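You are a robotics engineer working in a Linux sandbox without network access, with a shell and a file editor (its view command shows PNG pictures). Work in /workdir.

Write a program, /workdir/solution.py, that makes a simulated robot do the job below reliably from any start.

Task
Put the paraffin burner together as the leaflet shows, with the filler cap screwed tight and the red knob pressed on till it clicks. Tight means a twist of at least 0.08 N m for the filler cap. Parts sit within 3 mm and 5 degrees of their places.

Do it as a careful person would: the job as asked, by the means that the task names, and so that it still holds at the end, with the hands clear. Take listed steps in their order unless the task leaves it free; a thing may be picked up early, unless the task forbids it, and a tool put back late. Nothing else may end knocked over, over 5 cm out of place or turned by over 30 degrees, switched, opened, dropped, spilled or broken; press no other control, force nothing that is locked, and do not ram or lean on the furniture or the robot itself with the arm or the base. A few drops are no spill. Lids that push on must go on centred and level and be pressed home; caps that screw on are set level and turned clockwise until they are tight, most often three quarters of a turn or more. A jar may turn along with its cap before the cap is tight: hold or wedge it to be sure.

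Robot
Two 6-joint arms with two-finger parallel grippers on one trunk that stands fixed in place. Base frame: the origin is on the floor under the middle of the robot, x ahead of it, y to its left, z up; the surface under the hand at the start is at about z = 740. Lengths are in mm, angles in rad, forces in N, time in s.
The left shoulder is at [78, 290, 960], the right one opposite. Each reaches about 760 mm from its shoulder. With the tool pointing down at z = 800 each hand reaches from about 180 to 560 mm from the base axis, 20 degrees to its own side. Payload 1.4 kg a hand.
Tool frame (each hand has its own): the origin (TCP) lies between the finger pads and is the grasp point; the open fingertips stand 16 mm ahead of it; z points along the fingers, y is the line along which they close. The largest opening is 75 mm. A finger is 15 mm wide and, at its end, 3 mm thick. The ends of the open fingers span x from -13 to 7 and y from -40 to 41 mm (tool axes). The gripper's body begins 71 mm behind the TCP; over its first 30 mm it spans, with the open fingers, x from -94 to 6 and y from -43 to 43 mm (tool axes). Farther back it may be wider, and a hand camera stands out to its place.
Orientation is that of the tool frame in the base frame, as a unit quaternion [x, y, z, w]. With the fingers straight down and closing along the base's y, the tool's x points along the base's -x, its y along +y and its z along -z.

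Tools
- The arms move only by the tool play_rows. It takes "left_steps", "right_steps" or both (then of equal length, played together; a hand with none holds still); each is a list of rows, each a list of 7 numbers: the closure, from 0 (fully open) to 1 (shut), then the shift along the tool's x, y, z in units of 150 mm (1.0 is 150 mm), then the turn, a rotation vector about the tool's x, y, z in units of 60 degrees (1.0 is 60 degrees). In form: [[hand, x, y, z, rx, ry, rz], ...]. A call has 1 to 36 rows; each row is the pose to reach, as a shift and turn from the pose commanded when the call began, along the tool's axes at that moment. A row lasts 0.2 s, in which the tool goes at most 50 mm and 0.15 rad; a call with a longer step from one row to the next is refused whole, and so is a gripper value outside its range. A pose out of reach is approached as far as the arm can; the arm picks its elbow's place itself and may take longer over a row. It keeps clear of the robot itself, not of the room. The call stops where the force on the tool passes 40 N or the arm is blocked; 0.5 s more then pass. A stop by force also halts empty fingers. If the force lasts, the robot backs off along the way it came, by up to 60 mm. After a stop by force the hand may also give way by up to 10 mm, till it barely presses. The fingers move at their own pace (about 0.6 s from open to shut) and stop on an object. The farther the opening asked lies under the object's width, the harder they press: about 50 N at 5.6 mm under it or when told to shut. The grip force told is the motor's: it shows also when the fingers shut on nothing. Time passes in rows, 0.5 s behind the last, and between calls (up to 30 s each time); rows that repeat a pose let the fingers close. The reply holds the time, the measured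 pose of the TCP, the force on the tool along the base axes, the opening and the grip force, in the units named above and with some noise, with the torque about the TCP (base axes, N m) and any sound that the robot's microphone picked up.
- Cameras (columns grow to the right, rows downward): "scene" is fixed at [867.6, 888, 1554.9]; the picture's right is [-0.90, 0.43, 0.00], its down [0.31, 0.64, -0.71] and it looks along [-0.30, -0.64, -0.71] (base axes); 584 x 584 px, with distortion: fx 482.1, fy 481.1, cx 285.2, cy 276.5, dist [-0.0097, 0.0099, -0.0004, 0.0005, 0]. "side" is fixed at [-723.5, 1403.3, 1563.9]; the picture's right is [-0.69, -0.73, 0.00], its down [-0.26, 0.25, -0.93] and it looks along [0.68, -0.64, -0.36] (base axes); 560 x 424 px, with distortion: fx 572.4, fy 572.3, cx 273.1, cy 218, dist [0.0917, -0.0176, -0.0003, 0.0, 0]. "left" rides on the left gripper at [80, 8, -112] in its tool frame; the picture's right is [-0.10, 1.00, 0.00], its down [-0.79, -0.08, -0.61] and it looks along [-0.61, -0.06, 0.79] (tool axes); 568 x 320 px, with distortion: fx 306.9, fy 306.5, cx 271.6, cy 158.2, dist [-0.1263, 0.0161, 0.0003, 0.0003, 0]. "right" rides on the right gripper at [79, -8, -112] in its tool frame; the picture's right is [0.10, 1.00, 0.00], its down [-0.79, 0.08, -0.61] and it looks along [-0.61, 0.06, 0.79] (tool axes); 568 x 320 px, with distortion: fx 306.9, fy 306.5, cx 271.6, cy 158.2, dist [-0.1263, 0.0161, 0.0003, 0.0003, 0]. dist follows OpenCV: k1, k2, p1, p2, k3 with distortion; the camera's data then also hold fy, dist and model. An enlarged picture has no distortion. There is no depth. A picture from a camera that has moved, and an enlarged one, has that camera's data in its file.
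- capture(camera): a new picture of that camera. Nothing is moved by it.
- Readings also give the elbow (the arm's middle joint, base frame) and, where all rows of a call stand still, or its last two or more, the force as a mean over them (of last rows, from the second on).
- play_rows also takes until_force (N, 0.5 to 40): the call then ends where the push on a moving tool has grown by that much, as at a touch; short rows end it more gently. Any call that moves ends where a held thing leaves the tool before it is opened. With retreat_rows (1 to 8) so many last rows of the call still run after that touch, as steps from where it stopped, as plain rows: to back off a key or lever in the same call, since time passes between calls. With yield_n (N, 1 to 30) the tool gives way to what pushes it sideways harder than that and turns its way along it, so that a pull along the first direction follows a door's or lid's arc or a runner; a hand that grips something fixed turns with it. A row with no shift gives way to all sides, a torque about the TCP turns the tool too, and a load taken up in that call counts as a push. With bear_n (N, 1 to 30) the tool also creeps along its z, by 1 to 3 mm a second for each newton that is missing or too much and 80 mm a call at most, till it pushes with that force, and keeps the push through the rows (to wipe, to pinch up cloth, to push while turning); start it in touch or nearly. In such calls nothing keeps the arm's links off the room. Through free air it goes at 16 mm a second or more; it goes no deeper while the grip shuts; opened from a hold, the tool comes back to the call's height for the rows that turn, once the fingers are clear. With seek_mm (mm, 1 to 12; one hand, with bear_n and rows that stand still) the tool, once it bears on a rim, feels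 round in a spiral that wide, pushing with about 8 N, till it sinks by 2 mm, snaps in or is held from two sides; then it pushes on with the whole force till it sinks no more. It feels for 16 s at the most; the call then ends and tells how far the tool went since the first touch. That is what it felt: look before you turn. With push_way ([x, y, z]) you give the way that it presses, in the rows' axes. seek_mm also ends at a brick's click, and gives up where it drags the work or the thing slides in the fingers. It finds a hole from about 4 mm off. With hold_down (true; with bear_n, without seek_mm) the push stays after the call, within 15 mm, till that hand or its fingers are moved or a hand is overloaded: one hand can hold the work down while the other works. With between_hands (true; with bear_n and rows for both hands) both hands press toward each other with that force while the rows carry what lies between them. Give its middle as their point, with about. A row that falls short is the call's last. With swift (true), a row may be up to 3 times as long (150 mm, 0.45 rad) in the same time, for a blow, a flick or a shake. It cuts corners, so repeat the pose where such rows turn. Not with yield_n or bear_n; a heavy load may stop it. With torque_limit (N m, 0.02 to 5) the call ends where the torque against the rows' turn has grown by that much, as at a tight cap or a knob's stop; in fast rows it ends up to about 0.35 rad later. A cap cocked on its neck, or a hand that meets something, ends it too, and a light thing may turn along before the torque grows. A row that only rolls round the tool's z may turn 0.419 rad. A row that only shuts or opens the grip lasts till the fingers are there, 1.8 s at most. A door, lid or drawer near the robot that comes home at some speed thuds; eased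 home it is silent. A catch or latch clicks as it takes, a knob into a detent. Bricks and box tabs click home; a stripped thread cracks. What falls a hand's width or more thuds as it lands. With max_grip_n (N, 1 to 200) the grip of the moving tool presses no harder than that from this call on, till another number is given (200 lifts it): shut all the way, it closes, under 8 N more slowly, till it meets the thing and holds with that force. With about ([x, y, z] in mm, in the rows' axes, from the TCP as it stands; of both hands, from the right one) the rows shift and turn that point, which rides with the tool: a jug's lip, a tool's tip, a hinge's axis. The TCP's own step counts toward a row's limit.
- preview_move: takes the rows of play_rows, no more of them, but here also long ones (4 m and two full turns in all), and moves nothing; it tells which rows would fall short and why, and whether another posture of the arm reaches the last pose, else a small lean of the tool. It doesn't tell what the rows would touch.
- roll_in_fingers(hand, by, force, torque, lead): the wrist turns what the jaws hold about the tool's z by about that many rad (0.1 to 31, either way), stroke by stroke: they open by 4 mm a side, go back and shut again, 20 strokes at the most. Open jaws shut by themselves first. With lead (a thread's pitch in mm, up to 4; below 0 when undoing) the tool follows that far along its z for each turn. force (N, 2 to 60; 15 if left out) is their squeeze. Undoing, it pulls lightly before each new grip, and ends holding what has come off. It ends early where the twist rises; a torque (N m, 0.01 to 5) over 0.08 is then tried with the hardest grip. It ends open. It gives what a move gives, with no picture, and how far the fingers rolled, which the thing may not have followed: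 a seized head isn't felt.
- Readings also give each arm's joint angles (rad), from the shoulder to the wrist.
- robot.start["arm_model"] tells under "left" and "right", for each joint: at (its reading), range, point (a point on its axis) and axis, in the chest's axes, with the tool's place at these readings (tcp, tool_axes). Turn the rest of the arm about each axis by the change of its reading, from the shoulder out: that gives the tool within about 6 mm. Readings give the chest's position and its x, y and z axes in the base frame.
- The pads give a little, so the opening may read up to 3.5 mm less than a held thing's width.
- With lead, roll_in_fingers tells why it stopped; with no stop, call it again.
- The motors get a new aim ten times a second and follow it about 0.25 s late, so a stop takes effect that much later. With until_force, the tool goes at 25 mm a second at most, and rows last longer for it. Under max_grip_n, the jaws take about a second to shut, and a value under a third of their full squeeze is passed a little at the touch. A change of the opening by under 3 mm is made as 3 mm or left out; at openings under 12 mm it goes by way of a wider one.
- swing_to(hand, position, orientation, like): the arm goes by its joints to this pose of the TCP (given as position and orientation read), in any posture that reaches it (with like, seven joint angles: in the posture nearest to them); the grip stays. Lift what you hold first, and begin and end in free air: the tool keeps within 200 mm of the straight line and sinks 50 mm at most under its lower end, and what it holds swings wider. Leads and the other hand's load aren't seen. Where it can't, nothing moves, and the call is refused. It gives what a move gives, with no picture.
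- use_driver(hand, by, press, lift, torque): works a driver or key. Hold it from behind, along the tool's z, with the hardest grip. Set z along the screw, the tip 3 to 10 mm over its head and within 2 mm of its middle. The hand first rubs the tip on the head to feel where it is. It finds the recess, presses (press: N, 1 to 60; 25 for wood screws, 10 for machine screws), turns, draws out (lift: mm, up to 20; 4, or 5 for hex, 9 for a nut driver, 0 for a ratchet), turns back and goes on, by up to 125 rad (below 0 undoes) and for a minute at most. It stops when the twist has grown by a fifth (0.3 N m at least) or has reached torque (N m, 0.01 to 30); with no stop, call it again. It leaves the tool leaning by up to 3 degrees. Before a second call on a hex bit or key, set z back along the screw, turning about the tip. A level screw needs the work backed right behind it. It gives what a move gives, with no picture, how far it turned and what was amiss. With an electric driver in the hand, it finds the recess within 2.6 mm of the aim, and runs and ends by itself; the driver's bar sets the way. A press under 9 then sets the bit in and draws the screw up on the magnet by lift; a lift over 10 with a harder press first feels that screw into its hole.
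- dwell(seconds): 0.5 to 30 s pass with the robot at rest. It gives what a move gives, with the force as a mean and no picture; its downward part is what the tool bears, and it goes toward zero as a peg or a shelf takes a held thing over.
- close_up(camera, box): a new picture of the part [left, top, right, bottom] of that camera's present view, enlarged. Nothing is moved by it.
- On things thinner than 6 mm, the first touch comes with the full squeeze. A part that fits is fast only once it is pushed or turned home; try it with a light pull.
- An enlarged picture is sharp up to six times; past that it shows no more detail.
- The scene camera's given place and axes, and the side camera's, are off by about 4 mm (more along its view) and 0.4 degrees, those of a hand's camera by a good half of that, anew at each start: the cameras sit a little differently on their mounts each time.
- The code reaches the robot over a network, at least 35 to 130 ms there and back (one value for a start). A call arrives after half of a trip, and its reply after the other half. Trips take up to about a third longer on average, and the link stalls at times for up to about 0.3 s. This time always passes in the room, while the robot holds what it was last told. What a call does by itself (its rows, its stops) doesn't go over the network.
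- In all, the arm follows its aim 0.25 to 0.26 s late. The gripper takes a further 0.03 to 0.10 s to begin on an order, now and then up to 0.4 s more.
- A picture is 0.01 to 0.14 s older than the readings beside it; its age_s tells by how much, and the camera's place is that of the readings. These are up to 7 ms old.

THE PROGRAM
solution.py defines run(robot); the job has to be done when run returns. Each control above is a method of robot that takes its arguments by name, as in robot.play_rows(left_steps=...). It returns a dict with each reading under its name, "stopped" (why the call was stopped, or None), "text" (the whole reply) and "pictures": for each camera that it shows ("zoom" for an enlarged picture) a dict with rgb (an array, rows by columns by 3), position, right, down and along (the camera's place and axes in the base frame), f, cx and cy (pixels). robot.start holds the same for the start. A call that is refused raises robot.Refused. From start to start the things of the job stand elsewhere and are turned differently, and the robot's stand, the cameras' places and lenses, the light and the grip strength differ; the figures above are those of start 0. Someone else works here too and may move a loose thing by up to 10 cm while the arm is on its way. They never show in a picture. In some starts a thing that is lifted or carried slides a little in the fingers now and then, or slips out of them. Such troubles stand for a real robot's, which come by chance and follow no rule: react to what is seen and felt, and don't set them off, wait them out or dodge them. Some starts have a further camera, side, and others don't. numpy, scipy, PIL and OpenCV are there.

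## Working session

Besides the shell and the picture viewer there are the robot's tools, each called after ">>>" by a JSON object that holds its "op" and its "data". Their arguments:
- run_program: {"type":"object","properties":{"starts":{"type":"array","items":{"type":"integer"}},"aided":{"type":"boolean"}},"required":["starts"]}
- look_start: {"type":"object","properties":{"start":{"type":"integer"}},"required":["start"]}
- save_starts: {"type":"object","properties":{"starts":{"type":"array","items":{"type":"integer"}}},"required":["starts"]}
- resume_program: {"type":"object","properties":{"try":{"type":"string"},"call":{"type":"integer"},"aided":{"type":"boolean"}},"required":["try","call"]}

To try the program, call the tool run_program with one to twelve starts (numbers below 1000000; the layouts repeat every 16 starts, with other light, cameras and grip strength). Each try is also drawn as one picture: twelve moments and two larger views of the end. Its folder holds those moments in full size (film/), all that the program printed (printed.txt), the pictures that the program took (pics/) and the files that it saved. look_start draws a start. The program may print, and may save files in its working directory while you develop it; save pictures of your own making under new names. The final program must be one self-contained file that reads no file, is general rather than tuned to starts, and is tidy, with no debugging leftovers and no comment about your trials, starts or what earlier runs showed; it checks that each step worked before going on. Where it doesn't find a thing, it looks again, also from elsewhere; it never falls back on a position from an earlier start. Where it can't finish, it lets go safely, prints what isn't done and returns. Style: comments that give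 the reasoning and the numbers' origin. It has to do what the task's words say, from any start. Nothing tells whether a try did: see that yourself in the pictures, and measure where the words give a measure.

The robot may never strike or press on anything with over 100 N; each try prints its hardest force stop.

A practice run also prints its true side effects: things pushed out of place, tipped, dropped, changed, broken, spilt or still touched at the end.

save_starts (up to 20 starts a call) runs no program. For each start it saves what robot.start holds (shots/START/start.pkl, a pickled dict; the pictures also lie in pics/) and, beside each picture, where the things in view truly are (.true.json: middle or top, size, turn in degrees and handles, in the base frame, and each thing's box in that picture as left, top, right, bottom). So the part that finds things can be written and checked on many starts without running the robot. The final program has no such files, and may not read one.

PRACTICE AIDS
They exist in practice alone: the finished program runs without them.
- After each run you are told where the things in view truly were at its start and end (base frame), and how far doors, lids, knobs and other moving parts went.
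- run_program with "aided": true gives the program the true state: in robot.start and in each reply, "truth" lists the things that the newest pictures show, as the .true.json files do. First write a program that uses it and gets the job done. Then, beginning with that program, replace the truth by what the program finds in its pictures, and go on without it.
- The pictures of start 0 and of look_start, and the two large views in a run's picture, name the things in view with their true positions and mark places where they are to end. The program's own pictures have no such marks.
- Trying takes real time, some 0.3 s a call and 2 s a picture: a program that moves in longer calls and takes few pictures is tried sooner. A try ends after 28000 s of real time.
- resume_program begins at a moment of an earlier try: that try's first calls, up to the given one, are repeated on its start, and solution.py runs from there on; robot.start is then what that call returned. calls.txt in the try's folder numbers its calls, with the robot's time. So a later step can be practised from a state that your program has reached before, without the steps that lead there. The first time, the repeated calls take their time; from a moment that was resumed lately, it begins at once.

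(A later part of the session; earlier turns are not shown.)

```bash
cd /workdir && ls && cat mk.sh && wc -l src/* dev.py exp/* && cat src/a_kin.py src/b_vis.py
```

```text
dev.py
exp
mk.sh
pics
runs
shots
solution.py
src
start0
v
#!/bin/sh
# usage: mk.sh files...
cat "$@" > /workdir/solution.py
  106 src/a_kin.py
  272 src/b_vis.py
   49 src/c_parts.py
   64 src/d_cal.py
  158 src/e_arm.py
   83 dev.py
   45 exp/base.py
   22 exp/e1.py
   30 exp/e2.py
   41 exp/e3.py
  870 total
import numpy as np
import cv2
from scipy.spatial.transform import Rotation

TABLE = 740.0
UP = np.array([0.0, 0.0, 1.0])


class Trouble(Exception):
    """A step didn't work out; the text says why."""


# ---------------------------------------------------------------- geometry

def unit(v):
    v = np.asarray(v, float)
    return v / np.linalg.norm(v, axis=-1, keepdims=True)


def rot(v):
    return cv2.Rodrigues(np.asarray(v, float).reshape(3, 1))[0]


def rotvec(R):
    return Rotation.from_matrix(R).as_rotvec()


def pose(p=(0, 0, 0), R=None):
    T = np.eye(4)
    T[:3, 3] = p
    if R is not None:
        T[:3, :3] = R
    return T


def inv(T):
    return pose(-T[:3, :3].T @ T[:3, 3], T[:3, :3].T)


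def apply(T, points):
    return np.asarray(points, float) @ T[:3, :3].T + T[:3, 3]


def yawed(angle):
    return rot([0, 0, angle])


def wrap(angle, period=2 * np.pi):
    return (angle + period / 2) % period - period / 2


def tool_axes(heading, pitch):
    """Fingers closing level, leaning out by pitch toward heading; the camera is on the near side."""
    return yawed(heading) @ rot([0, np.pi - pitch, 0])


# Link lengths, from robot.start["arm_model"] turned back to zero readings.
SHOULDER_Z, SHOULDER_OUT = 960.0, 20.0
UPPER_ARM, FOREARM, FOREARM_BEND = 264.0, np.hypot(245.0, 60.0), np.arctan2(60.0, 245.0)
WRIST_LINK, HAND_LENGTH, HAND_OFFSET = 74.0, 166.3, 44.0
LIMITS = np.array([[-2.583, 3.019], [-1.536, 2.059], [0.035, 3.054], [-1.536, 1.536], [0.035, 3.107], [-2.059, 2.059]])


class Chain:
    """Kinematics of one arm; side is +1 for the left and -1 for the right."""

    def __init__(self, side):
        self.side = side
        self.base = np.array([60.0, 300.0 * side, SHOULDER_Z])
        self.flange = np.array([[1.0, 0, 0], [0, 0, -side], [0, side, 0]])

    def frames(self, q):
        """Tool pose, and a point and the axis of each joint."""
        s = self.side
        steps = [((0, 0, 0), (0, 0, -s)), ((SHOULDER_OUT, 0, 0), (0, 1, 0)), ((0, 0, UPPER_ARM), (0, 1, 0)),
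                 ((-60.0, 0, 245.0), (0, 1, 0)), ((0, 0, WRIST_LINK), (-s, 0, 0)), ((0, 0, 0), (0, 1, 0))]
        p, R, points, axes = self.base, np.eye(3), [], []
        for (offset, axis), angle in zip(steps, q):
            p = p + R @ offset
            points.append(p)
            axes.append(R @ axis)
            R = R @ rot(np.multiply(axis, angle))
        R = R @ self.flange
        return pose(p + R @ [HAND_OFFSET, 0, HAND_LENGTH], R), np.array(points), np.array(axes)

    def tool(self, q):
        return self.frames(q)[0]

    def joints(self, T):
        """Elbow-up joint angles for a tool pose, or None when the arm is too short."""
        s, R = self.side, T[:3, :3]
        w = T[:3, 3] - R @ [HAND_OFFSET, 0, HAND_LENGTH] - self.base
        heading = np.arctan2(w[1], w[0])
        R = yawed(-heading) @ R
        q5 = np.arccos(np.clip(-s * R[1, 2], -1, 1))
        lean = np.arctan2(R[0, 2], R[2, 2]) % (2 * np.pi)
        rest = rot([s * q5, 0, 0]) @ rot([0, -lean, 0]) @ R @ self.flange.T
        out = np.hypot(w[0], w[1]) - SHOULDER_OUT - WRIST_LINK * np.sin(lean)
        up = w[2] - WRIST_LINK * np.cos(lean)
        c = (out ** 2 + up ** 2 - UPPER_ARM ** 2 - FOREARM ** 2) / (2 * UPPER_ARM * FOREARM)
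        if abs(c) > 1:
            return None
        bend = np.arccos(c)
        q2 = np.arctan2(out, up) - np.arctan2(FOREARM * np.sin(bend), UPPER_ARM + FOREARM * c)
        q3 = bend + FOREARM_BEND
        return np.array([-s * heading, q2, q3, wrap(lean - q2 - q3), q5, np.arctan2(rest[0, 2], rest[0, 0])])


# ---------------------------------------------------------------- shapes

class Shape:
    """A rigid set of turned bodies and straight edges, with just enough to predict its edges in a picture."""

    def __init__(self, rings=(), circles=(), walls=(), lines=()):
        self.rings = np.reshape(rings, (-1, 6))       # x, y, inner r, outer r, z0, z1: what hides things
        self.circles = np.reshape(circles, (-1, 4))   # x, y, z, r: creases that show as edges
        self.walls = np.reshape(walls, (-1, 5))       # x, y, r, z0, z1: cylinders that show an outline
        self.lines = np.reshape(lines, (-1, 6))       # both ends of a straight crease

    def __add__(self, other):
        return Shape(*(np.vstack([getattr(self, k), getattr(other, k)]) for k in ("rings", "circles", "walls", "lines")))

    def at(self, x=0.0, y=0.0, z=0.0):
        return Shape(self.rings + [x, y, 0, 0, z, z], self.circles + [x, y, z, 0],
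                     self.walls + [x, y, 0, z, z], self.lines + [x, y, z, x, y, z])

    def hides(self, points, eye, shrink=0.25):
        """Which points lie behind one of the rings, seen from eye."""
        if not len(self.rings):
            return np.zeros(len(points), bool)
        x, y, inner, outer, z0, z1 = self.rings.T[:, :, None]
        d = eye - points
        dz = np.where(np.abs(d[:, 2]) < 1e-6, 1e-6, d[:, 2])
        ta, tb = (z0 + shrink - points[:, 2]) / dz, (z1 - shrink - points[:, 2]) / dz
        t0, t1 = np.maximum(np.minimum(ta, tb), 0), np.minimum(np.maximum(ta, tb), 1)
        px, py = points[:, 0] - x, points[:, 1] - y

        def radius(t):
            return np.hypot(px + t * d[:, 0], py + t * d[:, 1])
        nearest = np.clip(-(px * d[:, 0] + py * d[:, 1]) / (d[:, 0] ** 2 + d[:, 1] ** 2 + 1e-9), t0, t1)
        farthest = np.maximum(radius(t0), radius(t1))
        return ((t1 > t0) & (radius(nearest) < outer - shrink) & (farthest > inner + shrink)).any(0)

    def samples(self, eye, spacing):
        """Points along all edges, their tangents and the number of the edge that each is on."""
        out = []
        for x, y, z, r in self.circles:
            n = int(np.clip(6.3 * r / spacing, 12, 120))
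            a = (np.arange(n) + 0.5) * 2 * np.pi / n
            c, s = np.cos(a), np.sin(a)
            out.append((np.c_[x + r * c, y + r * s, np.full(n, z)], np.c_[-s, c, 0 * a]))
        straight = list(self.lines)
        for x, y, r, z0, z1 in self.walls:
            toward, half = np.arctan2(eye[1] - y, eye[0] - x), np.arccos(min(r / np.hypot(eye[0] - x, eye[1] - y), 1))
            for a in (toward - half, toward + half):
                straight.append([x + r * np.cos(a), y + r * np.sin(a), z0, x + r * np.cos(a), y + r * np.sin(a), z1])
        for line in np.reshape(straight, (-1, 2, 3)):
            n = int(np.linalg.norm(line[1] - line[0]) / spacing) + 1
            t = (np.arange(n)[:, None] + 0.5) / n
            out.append((line[0] + t * (line[1] - line[0]), np.tile(unit(line[1] - line[0]), (n, 1))))
        edge = np.concatenate([np.full(len(p), i) for i, (p, _) in enumerate(out)])
        return np.vstack([p for p, _ in out]), np.vstack([t for _, t in out]), edge


def turned(levels, creases):
    """A turned body from its levels (z, bore radius, outer radius), foot first, and its creases (z, r)."""
    rings, walls = [], []
    for (z0, in0, out0), (z1, in1, out1) in zip(levels, levels[1:]):
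        if z1 > z0:
            n = 1 if (in0, out0) == (in1, out1) else int(np.ceil((z1 - z0) / 2))
            for k in range(n):
                t = np.array([k, k + 1]) / n
                bore = max(in0 + t * (in1 - in0))
                rings.append([0, 0, bore or -1, min(out0 + t * (out1 - out0)), *(z0 + t * (z1 - z0))])
            if out0 == out1 and z1 - z0 > 3:
                walls.append([0, 0, out0, z0 + 0.5, z1 - 0.5])
    return Shape(rings, [(0, 0, z, r) for z, r in creases], walls)


# ---------------------------------------------------------------- pictures

class View:
    """One picture with its camera; T is the camera's pose in the frame that things are sought in."""

    def __init__(self, picture, frame=np.eye(4)):
        axes = np.c_[picture["right"], picture["down"], picture["along"]]
        self.T = inv(frame) @ pose(picture["position"], Rotation.from_matrix(axes).as_matrix())
        self.f = np.array([picture["f"], picture.get("fy", picture["f"])])
        self.c = np.array([picture["cx"], picture["cy"]])
        self.rgb = np.ascontiguousarray(picture["rgb"])
        if "dist" in picture:
            K = np.array([[self.f[0], 0, self.c[0]], [0, self.f[1], self.c[1]], [0, 0, 1]])
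            self.rgb = cv2.undistort(self.rgb, K, np.asarray(picture["dist"], float))
        self.size = np.array(self.rgb.shape[1::-1])
        self.free = np.ones(self.rgb.shape[:2], np.uint8)
        self.hiders = []
        self._slopes = {}

    def project(self, points):
        """Pixels and depths of points given in the frame."""
        p = (np.asarray(points, float) - self.T[:3, 3]) @ self.T[:3, :3]
        return p[..., :2] / np.maximum(p[..., 2:], 1.0) * self.f + self.c, p[..., 2]

    def ray(self, uv):
        xy = (np.asarray(uv, float) - self.c) / self.f
        return unit(np.concatenate([xy, np.ones_like(xy[..., :1])], -1)) @ self.T[:3, :3].T

    def at_height(self, uv, z):
        d = self.ray(uv)
        return self.T[:3, 3] + d * ((z - self.T[2, 3]) / d[..., 2:])

    def sees(self, uv, border=2):
        ok = ((uv >= border) & (uv <= self.size - 1 - border)).all(-1)
        ij = np.clip(np.round(uv).astype(int), 0, self.size - 1)
        return ok & (self.free[ij[..., 1], ij[..., 0]] > 0)

    def block(self, points, grow=0):
        """Leave out the part of the picture that a convex body covers."""
        hull = cv2.convexHull(np.clip(self.project(points)[0], -2e4, 2e4).astype(np.int32))
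        cv2.fillConvexPoly(self.free, hull, 0)
        if grow >= 1:
            cv2.polylines(self.free, [hull], True, 0, int(2 * grow))

    def slopes(self, blur):
        """Colour gradients, of the logarithm so that dim and bright light give the same contrast."""
        if blur not in self._slopes:
            image = cv2.GaussianBlur(np.log(self.rgb.astype(np.float32) + 30), (0, 0), blur)
            self._slopes[blur] = [cv2.Sobel(image, cv2.CV_32F, *d, scale=blur * 2.5 / 8) for d in ((1, 0), (0, 1))]
        return self._slopes[blur]

    def edges(self, shape, T, spacing):
        """Visible edge points of a shape at T: in the shape's frame, in pixels, their normals and edge numbers."""
        eye = apply(inv(T), self.T[:3, 3])
        points, tangents, edge = shape.samples(eye, spacing)
        uv, depth = self.project(apply(T, points))
        keep = self.sees(uv) & (depth > 20)
        keep[keep] = ~shape.hides(points[keep], eye)
        for other, P in self.hiders:
            keep[keep] = ~other.hides(apply(inv(P) @ T, points[keep]), apply(inv(P), self.T[:3, 3]), -1.0)
        points, uv = points[keep], uv[keep]
        along = self.project(apply(T, points + 0.1 * tangents[keep]))[0] - uv
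        return points, uv, unit(along[:, ::-1] * [1, -1] + 1e-12), edge[keep]

    def contrast(self, uv, normal, offsets, blur):
        """Strength (0 to 1) of edges that lie across each normal, at the given offsets along it."""
        grid = (uv[:, None] + offsets[None, :, None] * normal[:, None]).astype(np.float32)
        gx, gy = (cv2.remap(g, grid, None, cv2.INTER_CUBIC) for g in self.slopes(blur))
        nx, ny = normal.T[:, :, None, None]
        across, along = np.linalg.norm(gx * nx + gy * ny, axis=2), np.linalg.norm(gx * ny - gy * nx, axis=2)
        return across * self.sees(grid, 1), along


def saturate(step):
    """A step of 0.08 in log brightness is several times the grain and counts half."""
    return step ** 2 / (step ** 2 + 0.08 ** 2)


def find_edges(view, uv, normal, reach):
    """Offset of the nearest clear edge along each normal, within reach pixels, and its weight."""
    blur = 1.0 if reach < 6 else 1.5 if reach < 14 else 2.5
    step = blur / 2
    offsets = np.arange(-int(reach / step) - 1, int(reach / step) + 2) * step
    across, along = view.contrast(uv, normal, offsets, blur)
    left, mid, right = across[:, :-2], across[:, 1:-1], across[:, 2:]
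    weight = saturate(np.maximum(mid - 1.5 * along[:, 1:-1], 0)) * ((mid >= left) & (mid > right) & (left * right > 0))
    best = np.argmax(weight * np.exp(-2 * (offsets[1:-1] / reach) ** 2), 1)
    left, mid, right, weight = (a[np.arange(len(uv)), best] for a in (left, mid, right, weight))
    peak = np.clip(0.5 * (left - right) / np.minimum(left - 2 * mid + right, -1e-9), -1, 1)
    return offsets[1:-1][best] + step * peak, weight


def moved(T, twist):
    """T after a shift and a turn, both along its own axes."""
    return T @ pose(twist[:3], rot(twist[3:]))


def twist_between(A, B):
    D = inv(A) @ B
    return np.r_[D[:3, 3], rotvec(D[:3, :3])]


def spread(shift, tilt, spin):
    """Covariance of a pose from its doubts: in mm, and in degrees about level axes and about its own z."""
    return np.diag(np.r_[np.broadcast_to(shift, 3), np.radians([tilt, tilt, spin])] ** 2)


class Fit:
    def __init__(self, T, support=0.0, count=0, cov=None):
        self.T, self.support, self.count, self.cov = T, support, count, cov


def refine(views, shape, T, expected, cov, reaches=(2.5, 1.5, 1.0, 0.6, 0.4, 0.4), spacing=2.0):
    """Pull the shape's edges onto the picture's, within a shrinking reach (mm); expected and cov are the prior."""
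    prior = np.linalg.inv(cov)
    for reach in reaches:
        found = []
        for view in views:
            points, uv, normal, _ = view.edges(shape, T, spacing)
            if len(points):
                depth = view.project(apply(T, points))[1]
                pixels = max(reach * view.f[0] / np.median(depth), 2.0)
                offset, weight = find_edges(view, uv, normal, pixels)
                found.append((view, points, uv + offset[:, None] * normal, normal, weight, pixels))
        if not found:
            return Fit(T)
        for _ in range(3):
            H, g, hits = prior.copy(), prior @ twist_between(T, expected), []
            for view, points, target, normal, weight, pixels in found:
                uv, depth = view.project(apply(T, points))
                miss = ((target - uv) * normal).sum(1)
                n = normal * view.f / depth[:, None]
                pull = np.c_[n, -(n * (uv - view.c) / view.f).sum(1)] @ view.T[:3, :3].T @ T[:3, :3]
                J = np.c_[pull, np.cross(points, pull)]
                hits.append(weight / (1 + (miss / (0.4 * pixels)) ** 2) ** 2)
                w = hits[-1] / pixels ** 2
                H += J.T @ (J * w[:, None])
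                g += J.T @ (w * miss)
            T = moved(T, np.linalg.solve(H, g))
    hits = np.concatenate(hits)
    return Fit(T, float(hits.mean()), len(hits), np.linalg.inv(H))


def edge_maps(view, shrink):
    """Edge strength in eight directions, at a reduced size and spread by a pixel."""
    key = ("maps", shrink)
    if key not in view._slopes:
        image = cv2.resize(np.log(view.rgb.astype(np.float32) + 30), None, fx=1 / shrink, fy=1 / shrink,
                           interpolation=cv2.INTER_AREA)
        gx, gy = (cv2.Sobel(image, cv2.CV_32F, *d, scale=0.25) for d in ((1, 0), (0, 1)))
        free = cv2.resize(view.free, image.shape[1::-1], interpolation=cv2.INTER_NEAREST)
        maps = []
        for a in np.arange(8) * np.pi / 8:
            across, along = (np.linalg.norm(gx * np.cos(b) + gy * np.sin(b), axis=2) for b in (a, a + np.pi / 2))
            maps.append(cv2.GaussianBlur(saturate(np.maximum(across - 1.5 * along, 0)) * free, (0, 0), 0.8))
        view._slopes[key] = np.array(maps)
    return view._slopes[key]


def slide(view, shape, T, reach, grain, plane, keep=3):
    """Scores and poses where the shape's edges lie best when it is slid by up to reach mm, in steps of grain mm.

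    It slides in the plane with the given normal, or across the line of sight if that is None.
    """
    points, uv, normal, _ = view.edges(shape, T, 2.5 * grain)
    if len(points) < 8:
        return []
    middle, eye = apply(T, points.mean(0)), view.T[:3, 3]
    plane = unit(middle - eye) if plane is None else plane
    centre, depth = view.project(middle)
    shrink = max(1, int(round(grain * view.f[0] / depth)))
    r = int(reach * view.f[0] / depth / shrink) + 1
    maps = np.pad(edge_maps(view, shrink), ((0, 0), (r, r + 2), (r, r + 2)))
    bins = np.round(np.arctan2(normal[:, 1], normal[:, 0]) * 8 / np.pi).astype(int) % 8
    score = np.zeros((2 * r + 1, 2 * r + 1), np.float32)
    for (u, v), k in zip(((uv + 0.5) / shrink).astype(int), bins):
        score += maps[k, v:v + 2 * r + 1, u:u + 2 * r + 1]
    found = []
    for _ in range(keep):
        v, u = np.unravel_index(np.argmax(score), score.shape)
        ray = view.ray(centre + shrink * np.array([u - r, v - r]))
        move = eye + ray * ((middle - eye) @ plane) / (ray @ plane) - middle
        if np.linalg.norm(move) < 3 * reach + 5:
            found.append((score[v, u] / len(points), pose(move) @ T))
        score[max(v - 2, 0):v + 3, max(u - 2, 0):u + 3] = 0
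    return found


def locate(view, shape, T, reach, cov, variants=(np.eye(4),), plane=UP, grain=1.0, tries=3):
    """The best fit of a shape within reach mm of T; variants are turns and shifts of it to start from as well."""
    found = [guess for V in variants for guess in slide(view, shape, T @ V, reach, grain, plane)]
    found.sort(key=lambda guess: -guess[0])
    if reach > 12 * grain:
        # Perspective changes over a long slide, so the best ones are scored again from where they got to.
        found = [guess for _, G in found[:3 * tries] for guess in slide(view, shape, G, 5 * grain, grain, plane, 1)]
        found.sort(key=lambda guess: -guess[0])
    reaches = [r for r in (4.0, 2.5) if r <= 3 * grain] + [1.5, 1.0, 0.6, 0.4, 0.4]
    fits = [refine([view], shape, G, T, cov, reaches) for _, G in found[:tries]]
    return max(fits, key=lambda fit: fit.support, default=Fit(T))
```

```bash
cd /workdir && cat src/c_parts.py src/d_cal.py src/e_arm.py dev.py
```

```text
# ---------------------------------------------------------------- the burner
# All sizes were measured in enlarged pictures; z counts from each thing's foot.

def around(radius, degrees):
    return radius * np.array([np.cos(np.radians(degrees)), np.sin(np.radians(degrees))])


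def tube(bore, radius, height):
    return turned([(0, bore, radius), (height, bore, radius)], [(0, radius), (height - 0.3, radius), (height, bore)])


def button(radius, height, chamfer):
    return turned([(0, 0, radius), (height - chamfer, 0, radius), (height, 0, radius - chamfer)],
                  [(0, radius), (height - chamfer, radius), (height, radius - chamfer)])


def slab(x0, x1, y, z0, z1, degrees=0):
    """The top and upright edges of a block that spans x0 to x1 and -y to y, turned about z."""
    corners = apply(pose(R=yawed(np.radians(degrees))), [(x0, -y, z1), (x1, -y, z1), (x1, y, z1), (x0, y, z1)])
    return Shape(lines=[np.r_[a, b] for a, b in zip(corners, np.roll(corners, 1, 0))]
                 + [np.r_[a, a[:2], z0] for a in corners])


SOCKETS = [around(74.0, a) for a in (90, 210, 330)]
NECK, SPINDLE = around(62.0, 270), around(62.0, 30)
FINS = (30, 150, 270)
TANK_BODY = turned([(4, 0, 89.4), (44.8, 0, 89.4), (55, 0, 85.9)], [(44.8, 89.4), (55, 85.9)])
WICK_TUBE = turned([(55, 0, 15.1), (94, 0, 15.1), (94, 0, 11.3), (100.9, 0, 11.3), (103, 0, 9.6)],
                   [(55, 15.1), (93.8, 15.1), (100.9, 11.3), (103, 7.6)])
SOCKET = turned([(55, 6.8, 10.9), (77.4, 6.8, 10.9), (78.9, 8.1, 10.9)], [(55, 10.9), (78.9, 10.9), (77.4, 6.8)])
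FILLER_NECK = turned([(55, 0, 12), (67.3, 0, 12), (69, 0, 10.3)], [(55, 12), (67.3, 12), (69.1, 8.8)]).at(*NECK)
KNOB_SPINDLE = turned([(55, 0, 8), (61, 0, 8), (61, 0, 3), (72.3, 0, 3)], [(55, 8), (61, 8), (71.8, 3)]).at(*SPINDLE)
TANK = sum((SOCKET.at(*s) for s in SOCKETS), TANK_BODY + WICK_TUBE + FILLER_NECK + KNOB_SPINDLE)

KNOB, CAP = button(12.9, 19.0, 2.0), button(15.8, 18.2, 1.5)
WICK = turned([(0, 15.4, 19), (44, 15.4, 19)], [(0, 19), (22, 19), (43.8, 19), (43.8, 15.4)])
COLLAR = turned([(0, 19.5, 29.8), (22, 19.5, 29.8), (22, 19.5, 26.4), (27, 19.5, 26.4), (28, 19.5, 25.4),
                 (28, 19.5, 22.1), (35, 19.5, 22.1), (36, 19.5, 21.1)],
                [(0, 29.8), (22, 29.8), (22, 26.4), (27, 26.4), (28, 22.1), (35, 22.1), (36.2, 19.5)])
NARROW, WIDE, JACKET = tube(12.5, 14.7, 66.0), tube(23.4, 25.4, 80.4), tube(27.6, 29.8, 80.0)
SPREADER = turned([(0, 0, 9), (2, 0, 11.3), (10, 0, 11.3), (10, 0, 20), (12.1, 0, 20), (13, 0, 19), (13, 0, 7),
                   (26.5, 0, 7), (28, 0, 5.5)], [(10, 20), (12.1, 20), (13, 7), (26.5, 7)])
LEG = turned([(0, 0, 6.4), (127, 0, 6.4), (127, 0, 3.4), (136, 0, 3.4), (139, 0, 1.6)], [(127, 6.4), (127, 3.4), (138.5, 1.6)])
STAND = sum([turned([(0, 3.85, 11.3), (6.3, 3.85, 11.3)], [(6.3, 3.85), (6.3, 11.3)]).at(*s) for s in SOCKETS]
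            + [turned([(0, a, b), (5.2, a, b)], [(0, a), (0, b), (5.2, a), (5.2, b)]) for a, b in ((46, 63.8), (84, 93.8))]
            + [slab(36.3, 93.8, 2.65, 5.2, 24.8, a) for a in FINS], Shape())
HOLDER = slab(-78, 78, 28, 0, 32)


# ---------------------------------------------------------------- calibration

class Calibration:
    """Kalman filter on what the readings don't know, fed with sightings of the tank from one hand.

    State: six joint offsets, the camera's seat on the hand (six), the tank's x, y and turn, the table's height.
    """
    PLAY = np.radians([0.15, 0.1, 0.1, 0.1, 0.12, 0.12])   # the gears' play, new at every pose
    TANK_DOUBT = np.array([60.0, 60.0, 0.3]) ** 2

    def __init__(self, chain, mount):
        self.chain, self.given_mount = chain, mount
        self.x = np.r_[np.zeros(15), TABLE]
        # The task's figures: 2 to 6 degrees at the hand (mostly the wrist's), 2 mm and 0.25 degrees at the camera.
        self.P = np.diag(np.r_[np.radians([1, 1, 1, 2.5, 2.5, 2.5]) ** 2, [4.0] * 3, np.radians([0.25] * 3) ** 2,
                               self.TANK_DOUBT, 3.0 ** 2])
        self.sightings = 0

    @property
    def offsets(self):
        return self.x[:6]

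    @property
    def mount(self):
        return moved(self.given_mount, self.x[6:12])

    @property
    def table(self):
        return self.x[15]

    def tank(self, x=None):
        x = self.x if x is None else x
        return pose([x[12], x[13], x[15]], yawed(x[14]))

    def forget_tank(self, T):
        self.x[12:15] = T[0, 3], T[1, 3], np.arctan2(T[1, 0], T[0, 0])
        self.P[12:15], self.P[:, 12:15] = 0, 0
        self.P[12:15, 12:15] = np.diag(self.TANK_DOUBT)

    def update(self, q, seen, cov):
        """Take in the tank's pose in the camera's frame, seen at the joint readings q."""
        def camera(x):
            return self.chain.tool(q + x[:6]) @ moved(self.given_mount, x[6:12])

        def miss(x):
            return twist_between(seen, inv(camera(x)) @ self.tank(x))
        for fresh in (self.sightings == 0, True):
            if fresh:
                self.forget_tank(camera(self.x) @ seen)
            x = self.x
            for _ in range(3):
                r = miss(x)
                H = np.array([(miss(x + d) - r) / 1e-5 for d in np.eye(16) * 1e-5]).T
                S = H @ self.P @ H.T + (H[:, :6] * self.PLAY ** 2) @ H[:, :6].T + cov + spread(0.4, 0.05, 0.05)
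                gain, surprise = self.P @ H.T @ np.linalg.inv(S), H @ (x - self.x) - r
                x = self.x + gain @ surprise
            # Six degrees of freedom: over 25 means that the tank was moved, or else that the sighting is wrong.
            if surprise @ np.linalg.solve(S, surprise) < 25:
                self.x, self.P = x, self.P - gain @ S @ gain.T
                self.sightings += 1
                return True
        return False


# ---------------------------------------------------------------- the arms

# A finger's cross sections (z, far x, near x, thickness) in the tool's frame, as pictures of it show them.
FINGER = np.array([(16, -3, 5, 3), (0, -13, 6, 5), (-20, -27, 6, 13), (-45, -55, 6, 25), (-57, -70, 6, 27)])
OPEN = 75.0


def finger_hull(width, side, first=0, last=len(FINGER)):
    return np.array([(x, side * (width / 2 + y), z) for z, x0, x1, t in FINGER[first:last] for x in (x0, x1) for y in (0, t)])


def hand_balls(width):
    """Balls (x, y, z, radius) in the tool's frame that cover fingers, body, wrist and camera."""
    balls = []
    for z in (15, 8, 0, -9, -18, -27, -36, -45, -57):
        x0, x1, t = (np.interp(-z, -FINGER[:, 0], FINGER[:, k]) for k in (1, 2, 3))
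        for side in (1, -1):
            balls += [(x, side * (width / 2 + 1), z, 1) for x in np.linspace(x0 + 1, x1 - 1, int((x1 - x0) / 9) + 2)]
            balls += [(x, side * (width / 2 + y * t - 1), z, 1) for x, y in ((x1 - 1, 1), (x1 - 1, 0.5), ((x0 + x1) / 2, 0.7))]
    span = max(43, width / 2 + 27) - 8
    balls += [(x, y, -65, 8) for x in np.linspace(-86, -2, 8) for y in np.linspace(-span, span, 9)]
    balls += [(x, y, -88, 14) for x in (-80, -44, -8) for y in (-29, 0, 29)]
    balls += [(-HAND_OFFSET, 0, z, 36) for z in (-110, -140, -170)]
    balls += [(x, 0, -124, 14) for x in (0, 22, 44, 66)] + [(88, y, -121, 19) for y in (-8, 8)]
    return np.array(balls, float)


class Arm:
    """One arm, addressed in calibrated poses of the TCP."""

    def __init__(self, robot, name):
        self.robot, self.name = robot, name
        self.chain = Chain(1 if name == "left" else -1)
        self.read(robot.start)
        self.lens = robot.start["pictures"][name]
        self.cal = Calibration(self.chain, inv(self.chain.tool(self.q)) @ View(self.lens).T)
        self.command = self.chain.tool(self.q)    # rows count from the commanded pose, so it is kept track of
        self.in_step = False
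        self.opening = OPEN
        self.load, self.hold = None, np.eye(4)    # the thing in the fingers and its pose in the tool's frame

    def read(self, reply):
        self.q = np.delete(reply[self.name + "_joint angles"], 2)
        self.width = reply[self.name + "_width"]
        self.force = np.array(reply[self.name + "_contact_force"])
        self.reply = reply

    @property
    def T(self):
        return self.chain.tool(self.q + self.cal.offsets)

    def joints(self, T):
        """Joint readings at which the tool truly has the pose T."""
        q = self.chain.joints(T)
        if q is None:
            raise Trouble("the %s hand can't reach %s" % (self.name, T[:3, 3].round()))
        return q - self.cal.offsets

    def margin(self, T):
        """Least distance (rad) to a joint's stop or to the stretched elbow; negative out of reach."""
        q = self.chain.joints(T)
        if q is None:
            return -1.0
        q = q - self.cal.offsets
        return min((q - LIMITS[:, 0]).min(), (LIMITS[:, 1] - q).min(), (q[2] - FOREARM_BEND) / 2)

    def play(self, commands, **options):
        """Run through commanded poses; tells whether the last one was got to."""
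        closure = float(np.clip(1 - self.opening / OPEN, 0, 1))
        for first in range(0, len(commands), 36):
            batch = commands[first:first + 36]
            rows = [[closure] + (twist_between(self.command, T) / np.repeat([150, np.pi / 3], 3)).tolist() for T in batch]
            self.read(self.robot.play_rows(**{self.name + "_steps": rows}, **options))
            self.command = batch[-1]
            if self.reply["stopped"]:
                self.command, self.in_step = self.chain.tool(self.q), False
                return False
        return True

    def steps(self, commands, stride, turn=0.1):
        """Straight lines through commanded poses, cut into rows of at most stride mm and turn rad."""
        rows, A = [], self.command
        for B in commands:
            d, w = B[:3, 3] - A[:3, 3], rotvec(A[:3, :3].T @ B[:3, :3])
            n = int(max(np.linalg.norm(d) / stride, np.linalg.norm(w) / turn)) + 1
            rows += [pose(A[:3, 3] + d * k / n, A[:3, :3] @ rot(w * k / n)) for k in range(1, n + 1)]
            A = B
        return rows

    def go(self, *poses, stride=20.0, **options):
        """Go through poses in straight lines; friction leaves the tool a few mm behind."""
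        return self.play(self.steps([self.chain.tool(self.joints(T)) for T in poses], stride), **options)

    def shift(self, *moves, stride=10.0, **options):
        """Shift the command by each of these vectors in turn, so that the tool's lag stays as it is."""
        T = self.chain.tool(self.chain.joints(self.command) + self.cal.offsets)
        return self.go(*(pose(move) @ T for move in np.cumsum(moves, 0)), stride=stride, **options)

    def sync(self):
        """Name the present pose outright, in free air: after a stop the robot's command isn't known."""
        if not self.in_step:
            T = self.chain.tool(self.q)
            self.read(self.robot.swing_to(hand=self.name, position=T[:3, 3].tolist(), like=np.insert(self.q, 2, 0).tolist(),
                                          orientation=Rotation.from_matrix(T[:3, :3]).as_quat().tolist()))
            self.command, self.in_step = T, True

    def settle(self, T, rise=12.0):
        """Bring the tool to T from above, making up for the lag that it has after such an approach.

        Each joint sticks within about 0.008 rad of its command, on the side that it came from. So every joint backs
        off by more than twice that and comes in the same way each time; the lag then repeats and can be cancelled.
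        """
        goal = self.joints(T)
        aim = self.chain.joints(self.command) + goal - self.q
        down = goal - self.joints(pose(UP * rise) @ T)
        back = np.where(np.abs(down) > 0.003, np.sign(down), 1.0) * np.array([0.012, 0, 0, 0.012, 0.022, 0.022])
        commands = [self.chain.tool(aim - down * a - back * b) for a, b in ((1, 0), (1.2, 1), (0.8, 0), (0, 0))]
        return self.play(self.steps(commands, 6.0))

    def fingers(self, opening, **options):
        self.opening = opening
        self.play([self.command] * 3, **options)

    def look(self, points=None, border=8.0):
        """A picture in the calibrated frame, enlarged to these points and border mm around them."""
        if points is None:
            picture = self.robot.capture(camera=self.name)["pictures"][self.name]
        else:
            box = zoom_box(self.lens, self.T @ self.cal.mount, points, border)
            picture = self.robot.close_up(camera=self.name, box=box)["pictures"]["zoom"]
        view = View(picture)
        # The camera's place is given more finely than the joint angles are.
        q = self.chain.joints(view.T @ inv(self.cal.given_mount))
        self.q = self.q if q is None else q
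        view.q, view.T = self.q, self.T @ self.cal.mount
        grow = 1.5 * view.f[0] / 130
        for side in (1, -1):
            for first in range(len(FINGER) - 1):
                view.block(apply(self.T, finger_hull(self.width, side, first, first + 2)), grow)
        view.block(apply(self.T, [(x, y, z) for x in (-94, 6) for y in (-66, 66) for z in (-56, -72)]), grow)
        return view


def zoom_box(lens, camera, points, border):
    """The box, in a camera's own pixels, that holds the points; six times is the most that shows more detail."""
    p = apply(inv(camera), points)
    depth = np.maximum(p[:, 2:], 30)
    xy = np.clip(p[:, :2] / depth, -1.3, 1.3)
    r2 = (xy ** 2).sum(1, keepdims=True)
    uv = xy * (1 + lens["dist"][0] * r2 + lens["dist"][1] * r2 ** 2) * lens["f"] + [lens["cx"], lens["cy"]]
    size = np.array(lens["rgb"].shape[1::-1], float)
    low = np.clip((uv - border * lens["f"] / depth).min(0), 0, size)
    high = np.clip((uv + border * lens["f"] / depth).max(0), 0, size)
    half = size / 2 * np.clip(((high - low) / size).max(), 1 / 6, 1)
    centre = np.clip((low + high) / 2, half, size - half)
    return np.r_[centre - half, centre + half].tolist()
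import pickle, glob, json, time, sys
def load(*files):
    src=''.join(open('/workdir/src/'+f).read() for f in files)
    exec(compile(src,'lib','exec'),globals())
load('a_kin.py','b_vis.py','c_parts.py','d_cal.py')
np.set_printoptions(precision=2,suppress=True,linewidth=200)
def draw(view,items,scale=1,gamma=.7,crop=None):
    im=(255*(view.rgb[:,:,::-1]/255.)**gamma).astype(np.uint8)
    im=cv2.resize(im,None,fx=scale,fy=scale,interpolation=cv2.INTER_CUBIC)
    al=[]
    for it in items:
        shape,T=it[:2]; col=it[2] if len(it)>2 else (255,0,255)
        uv=view.edges(shape,T,2.0)[1]; al.append(uv)
        for u,v in (uv+.5)*scale-.5: cv2.circle(im,(int(round(u*4)),int(round(v*4))),3,col,-1,cv2.LINE_AA,2)
    if crop and len(np.vstack(al)):
        a=np.vstack(al)*scale; c=(a.min(0)+a.max(0))/2; h=(a.max(0)-a.min(0)).max()*.56
        s=crop/2/h
        im=cv2.warpAffine(im,np.array([[s,0,crop/2-c[0]*s],[0,s,crop/2-c[1]*s]]),(crop,crop),flags=cv2.INTER_AREA)
    return im
def grid(ims,n,name='a'):
    h=max(i.shape[0] for i in ims); w=max(i.shape[1] for i in ims)
    ims=[np.pad(i,((0,h-i.shape[0]),(0,w-i.shape[1]),(0,0))) for i in ims]
    while len(ims)%n: ims.append(ims[0]*0)
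    cv2.imwrite(f'/workdir/v/{name}.png',np.vstack([np.hstack(ims[i:i+n]) for i in range(0,len(ims),n)]))
def pics(run): return [l for l in pickle.load(open(f'/workdir/runs/{run}/log.pkl','rb')) if l['kind']=='pic']
def tpose(t): return pose([t['centre'][0],t['centre'][1],t['foot_top_z'][0]],yawed(np.radians(t['yaw'])))
def locate0(view,shape,T,reach=30,cov=None,scales=(-.06,0,.06),spins=(0,),grain=1.2,top=4,**kw):
    cov=spread(20,5,5) if cov is None else cov
    eye=view.T[:3,3]; C=[]
    for s in scales:
      for sp in spins:
        T1=T@pose(R=yawed(sp)); T1[:3,3]+=s*(T[:3,3]-eye)
        for sc,a,b,mid in slide(view,shape,T1,reach,grain,2):
            T2=T1.copy(); T2[:3,3]+=(b-a)*np.linalg.norm(mid-eye)
            R=rot(np.cross(a,b)); T3=pose(eye+R@(T1[:3,3]-eye),R@T1[:3,:3])
            C.append((sc,T3))
    C.sort(key=lambda c:-c[0])
    F=[refine([view],shape,c[1],T,cov,reaches=(4,2.5,1.5,1,.6,.4,.4),**kw) for c in C[:top]]
    return max(F,key=lambda f:f.support)
def bundle(make,par,free,obs,reach=.5,iters=6,verbose=True,prior=None):
    """obs: list of [view,T]; fits the free parameters and all poses"""
    for it in range(iters):
        shape=make(par); n=len(free)
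        Hs=np.zeros((n,n)); gs=np.zeros(n); sup=[]
        for o in obs:
            view,T=o[:2]; cov=o[2] if len(o)>2 else spread(20,5,5)
            f=refine([view],shape,T,o[3] if len(o)>3 else T,cov,reaches=(reach,)); o[1]=T=f.T; sup.append(f.support)
            eye=apply(inv(T),view.T[:3,3])
            pts,uv,normal,edge=view.edges(shape,T,1.5)
            depth=view.project(apply(T,pts))[1]; px=max(reach*view.f[0]/np.median(depth),2.)
            off,w=find_edges(view,uv,normal,px); w=w/(1+(off/(.4*px))**2)**2/px**2
            nn=normal*view.f/depth[:,None]
            pull=np.c_[nn,-(nn*(uv-view.c)/view.f).sum(1)]@view.T[:3,:3].T@T[:3,:3]
            J=np.c_[pull,np.cross(pts,pull)]
            A=np.zeros((len(pts),n)); nc=len(shape.circles); nl=len(shape.lines)
            for k,name in enumerate(free):
                s2=make({**par,name:par[name]+1e-3})
                dc=(s2.circles-shape.circles)/1e-3; dw=(s2.walls-shape.walls)/1e-3; dl=(s2.lines-shape.lines)/1e-3
                d=np.zeros_like(pts); m=edge<nc; e=edge[m]
                d[m]=dc[e,:3]+dc[e,3:]*np.c_[unit(pts[m,:2]-shape.circles[e,:2]),np.zeros(m.sum())]
                m=(edge>=nc)&(edge<nc+nl); e=edge[m]-nc; d[m]=(dl[e,:3]+dl[e,3:])/2
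                m=edge>=nc+nl; e=(edge[m]-nc-nl)//2
                d[m,:2]=dw[e,:2]+dw[e,2:3]*unit(pts[m,:2]-shape.walls[e,:2])
                A[:,k]=(d*pull).sum(1)
            Hp=J.T@(J*w[:,None])+np.linalg.inv(cov); B=A.T@(J*w[:,None]); K=B@np.linalg.inv(Hp)
            Hs+=A.T@(A*w[:,None])-K@B.T; gs+=A.T@(w*off)-K@(J.T@(w*off)+(np.linalg.inv(cov)@twist_between(T,o[3]) if len(o)>3 else 0))
        d=np.linalg.solve(Hs+np.eye(n)*.5,gs)
        for k,name in enumerate(free): par[name]+=d[k]
    if verbose: print('support',np.mean(sup).round(3),{k:round(float(par[k]),2) for k in free})
    return par
def edge_stats(shape,obs,reach=.6):
    S={}
    for o in obs:
        view,T=o[:2]
        pts,uv,normal,edge=view.edges(shape,T,1.5)
        depth=view.project(apply(T,pts))[1]; k=view.f[0]/np.median(depth); px=max(reach*k,2.)
        off,w=find_edges(view,uv,normal,px)
        for e in np.unique(edge): S.setdefault(e,[]).append(np.c_[off[edge==e]/k,w[edge==e]])
    nc=len(shape.circles); nl=len(shape.lines)
    for e in sorted(S):
        a=np.vstack(S[e]); d=shape.circles[e] if e<nc else shape.lines[e-nc] if e<nc+nl else shape.walls[(e-nc-nl)//2]
        if e>=nc+nl and (e-nc-nl)%2: continue
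        print(e,d,len(a),'w %.2f  mean %.2f rms %.2f'%(a[:,1].mean(),np.average(a[:,0],weights=a[:,1]+1e-9),np.sqrt(np.average(a[:,0]**2,weights=a[:,1]+1e-9))))
```

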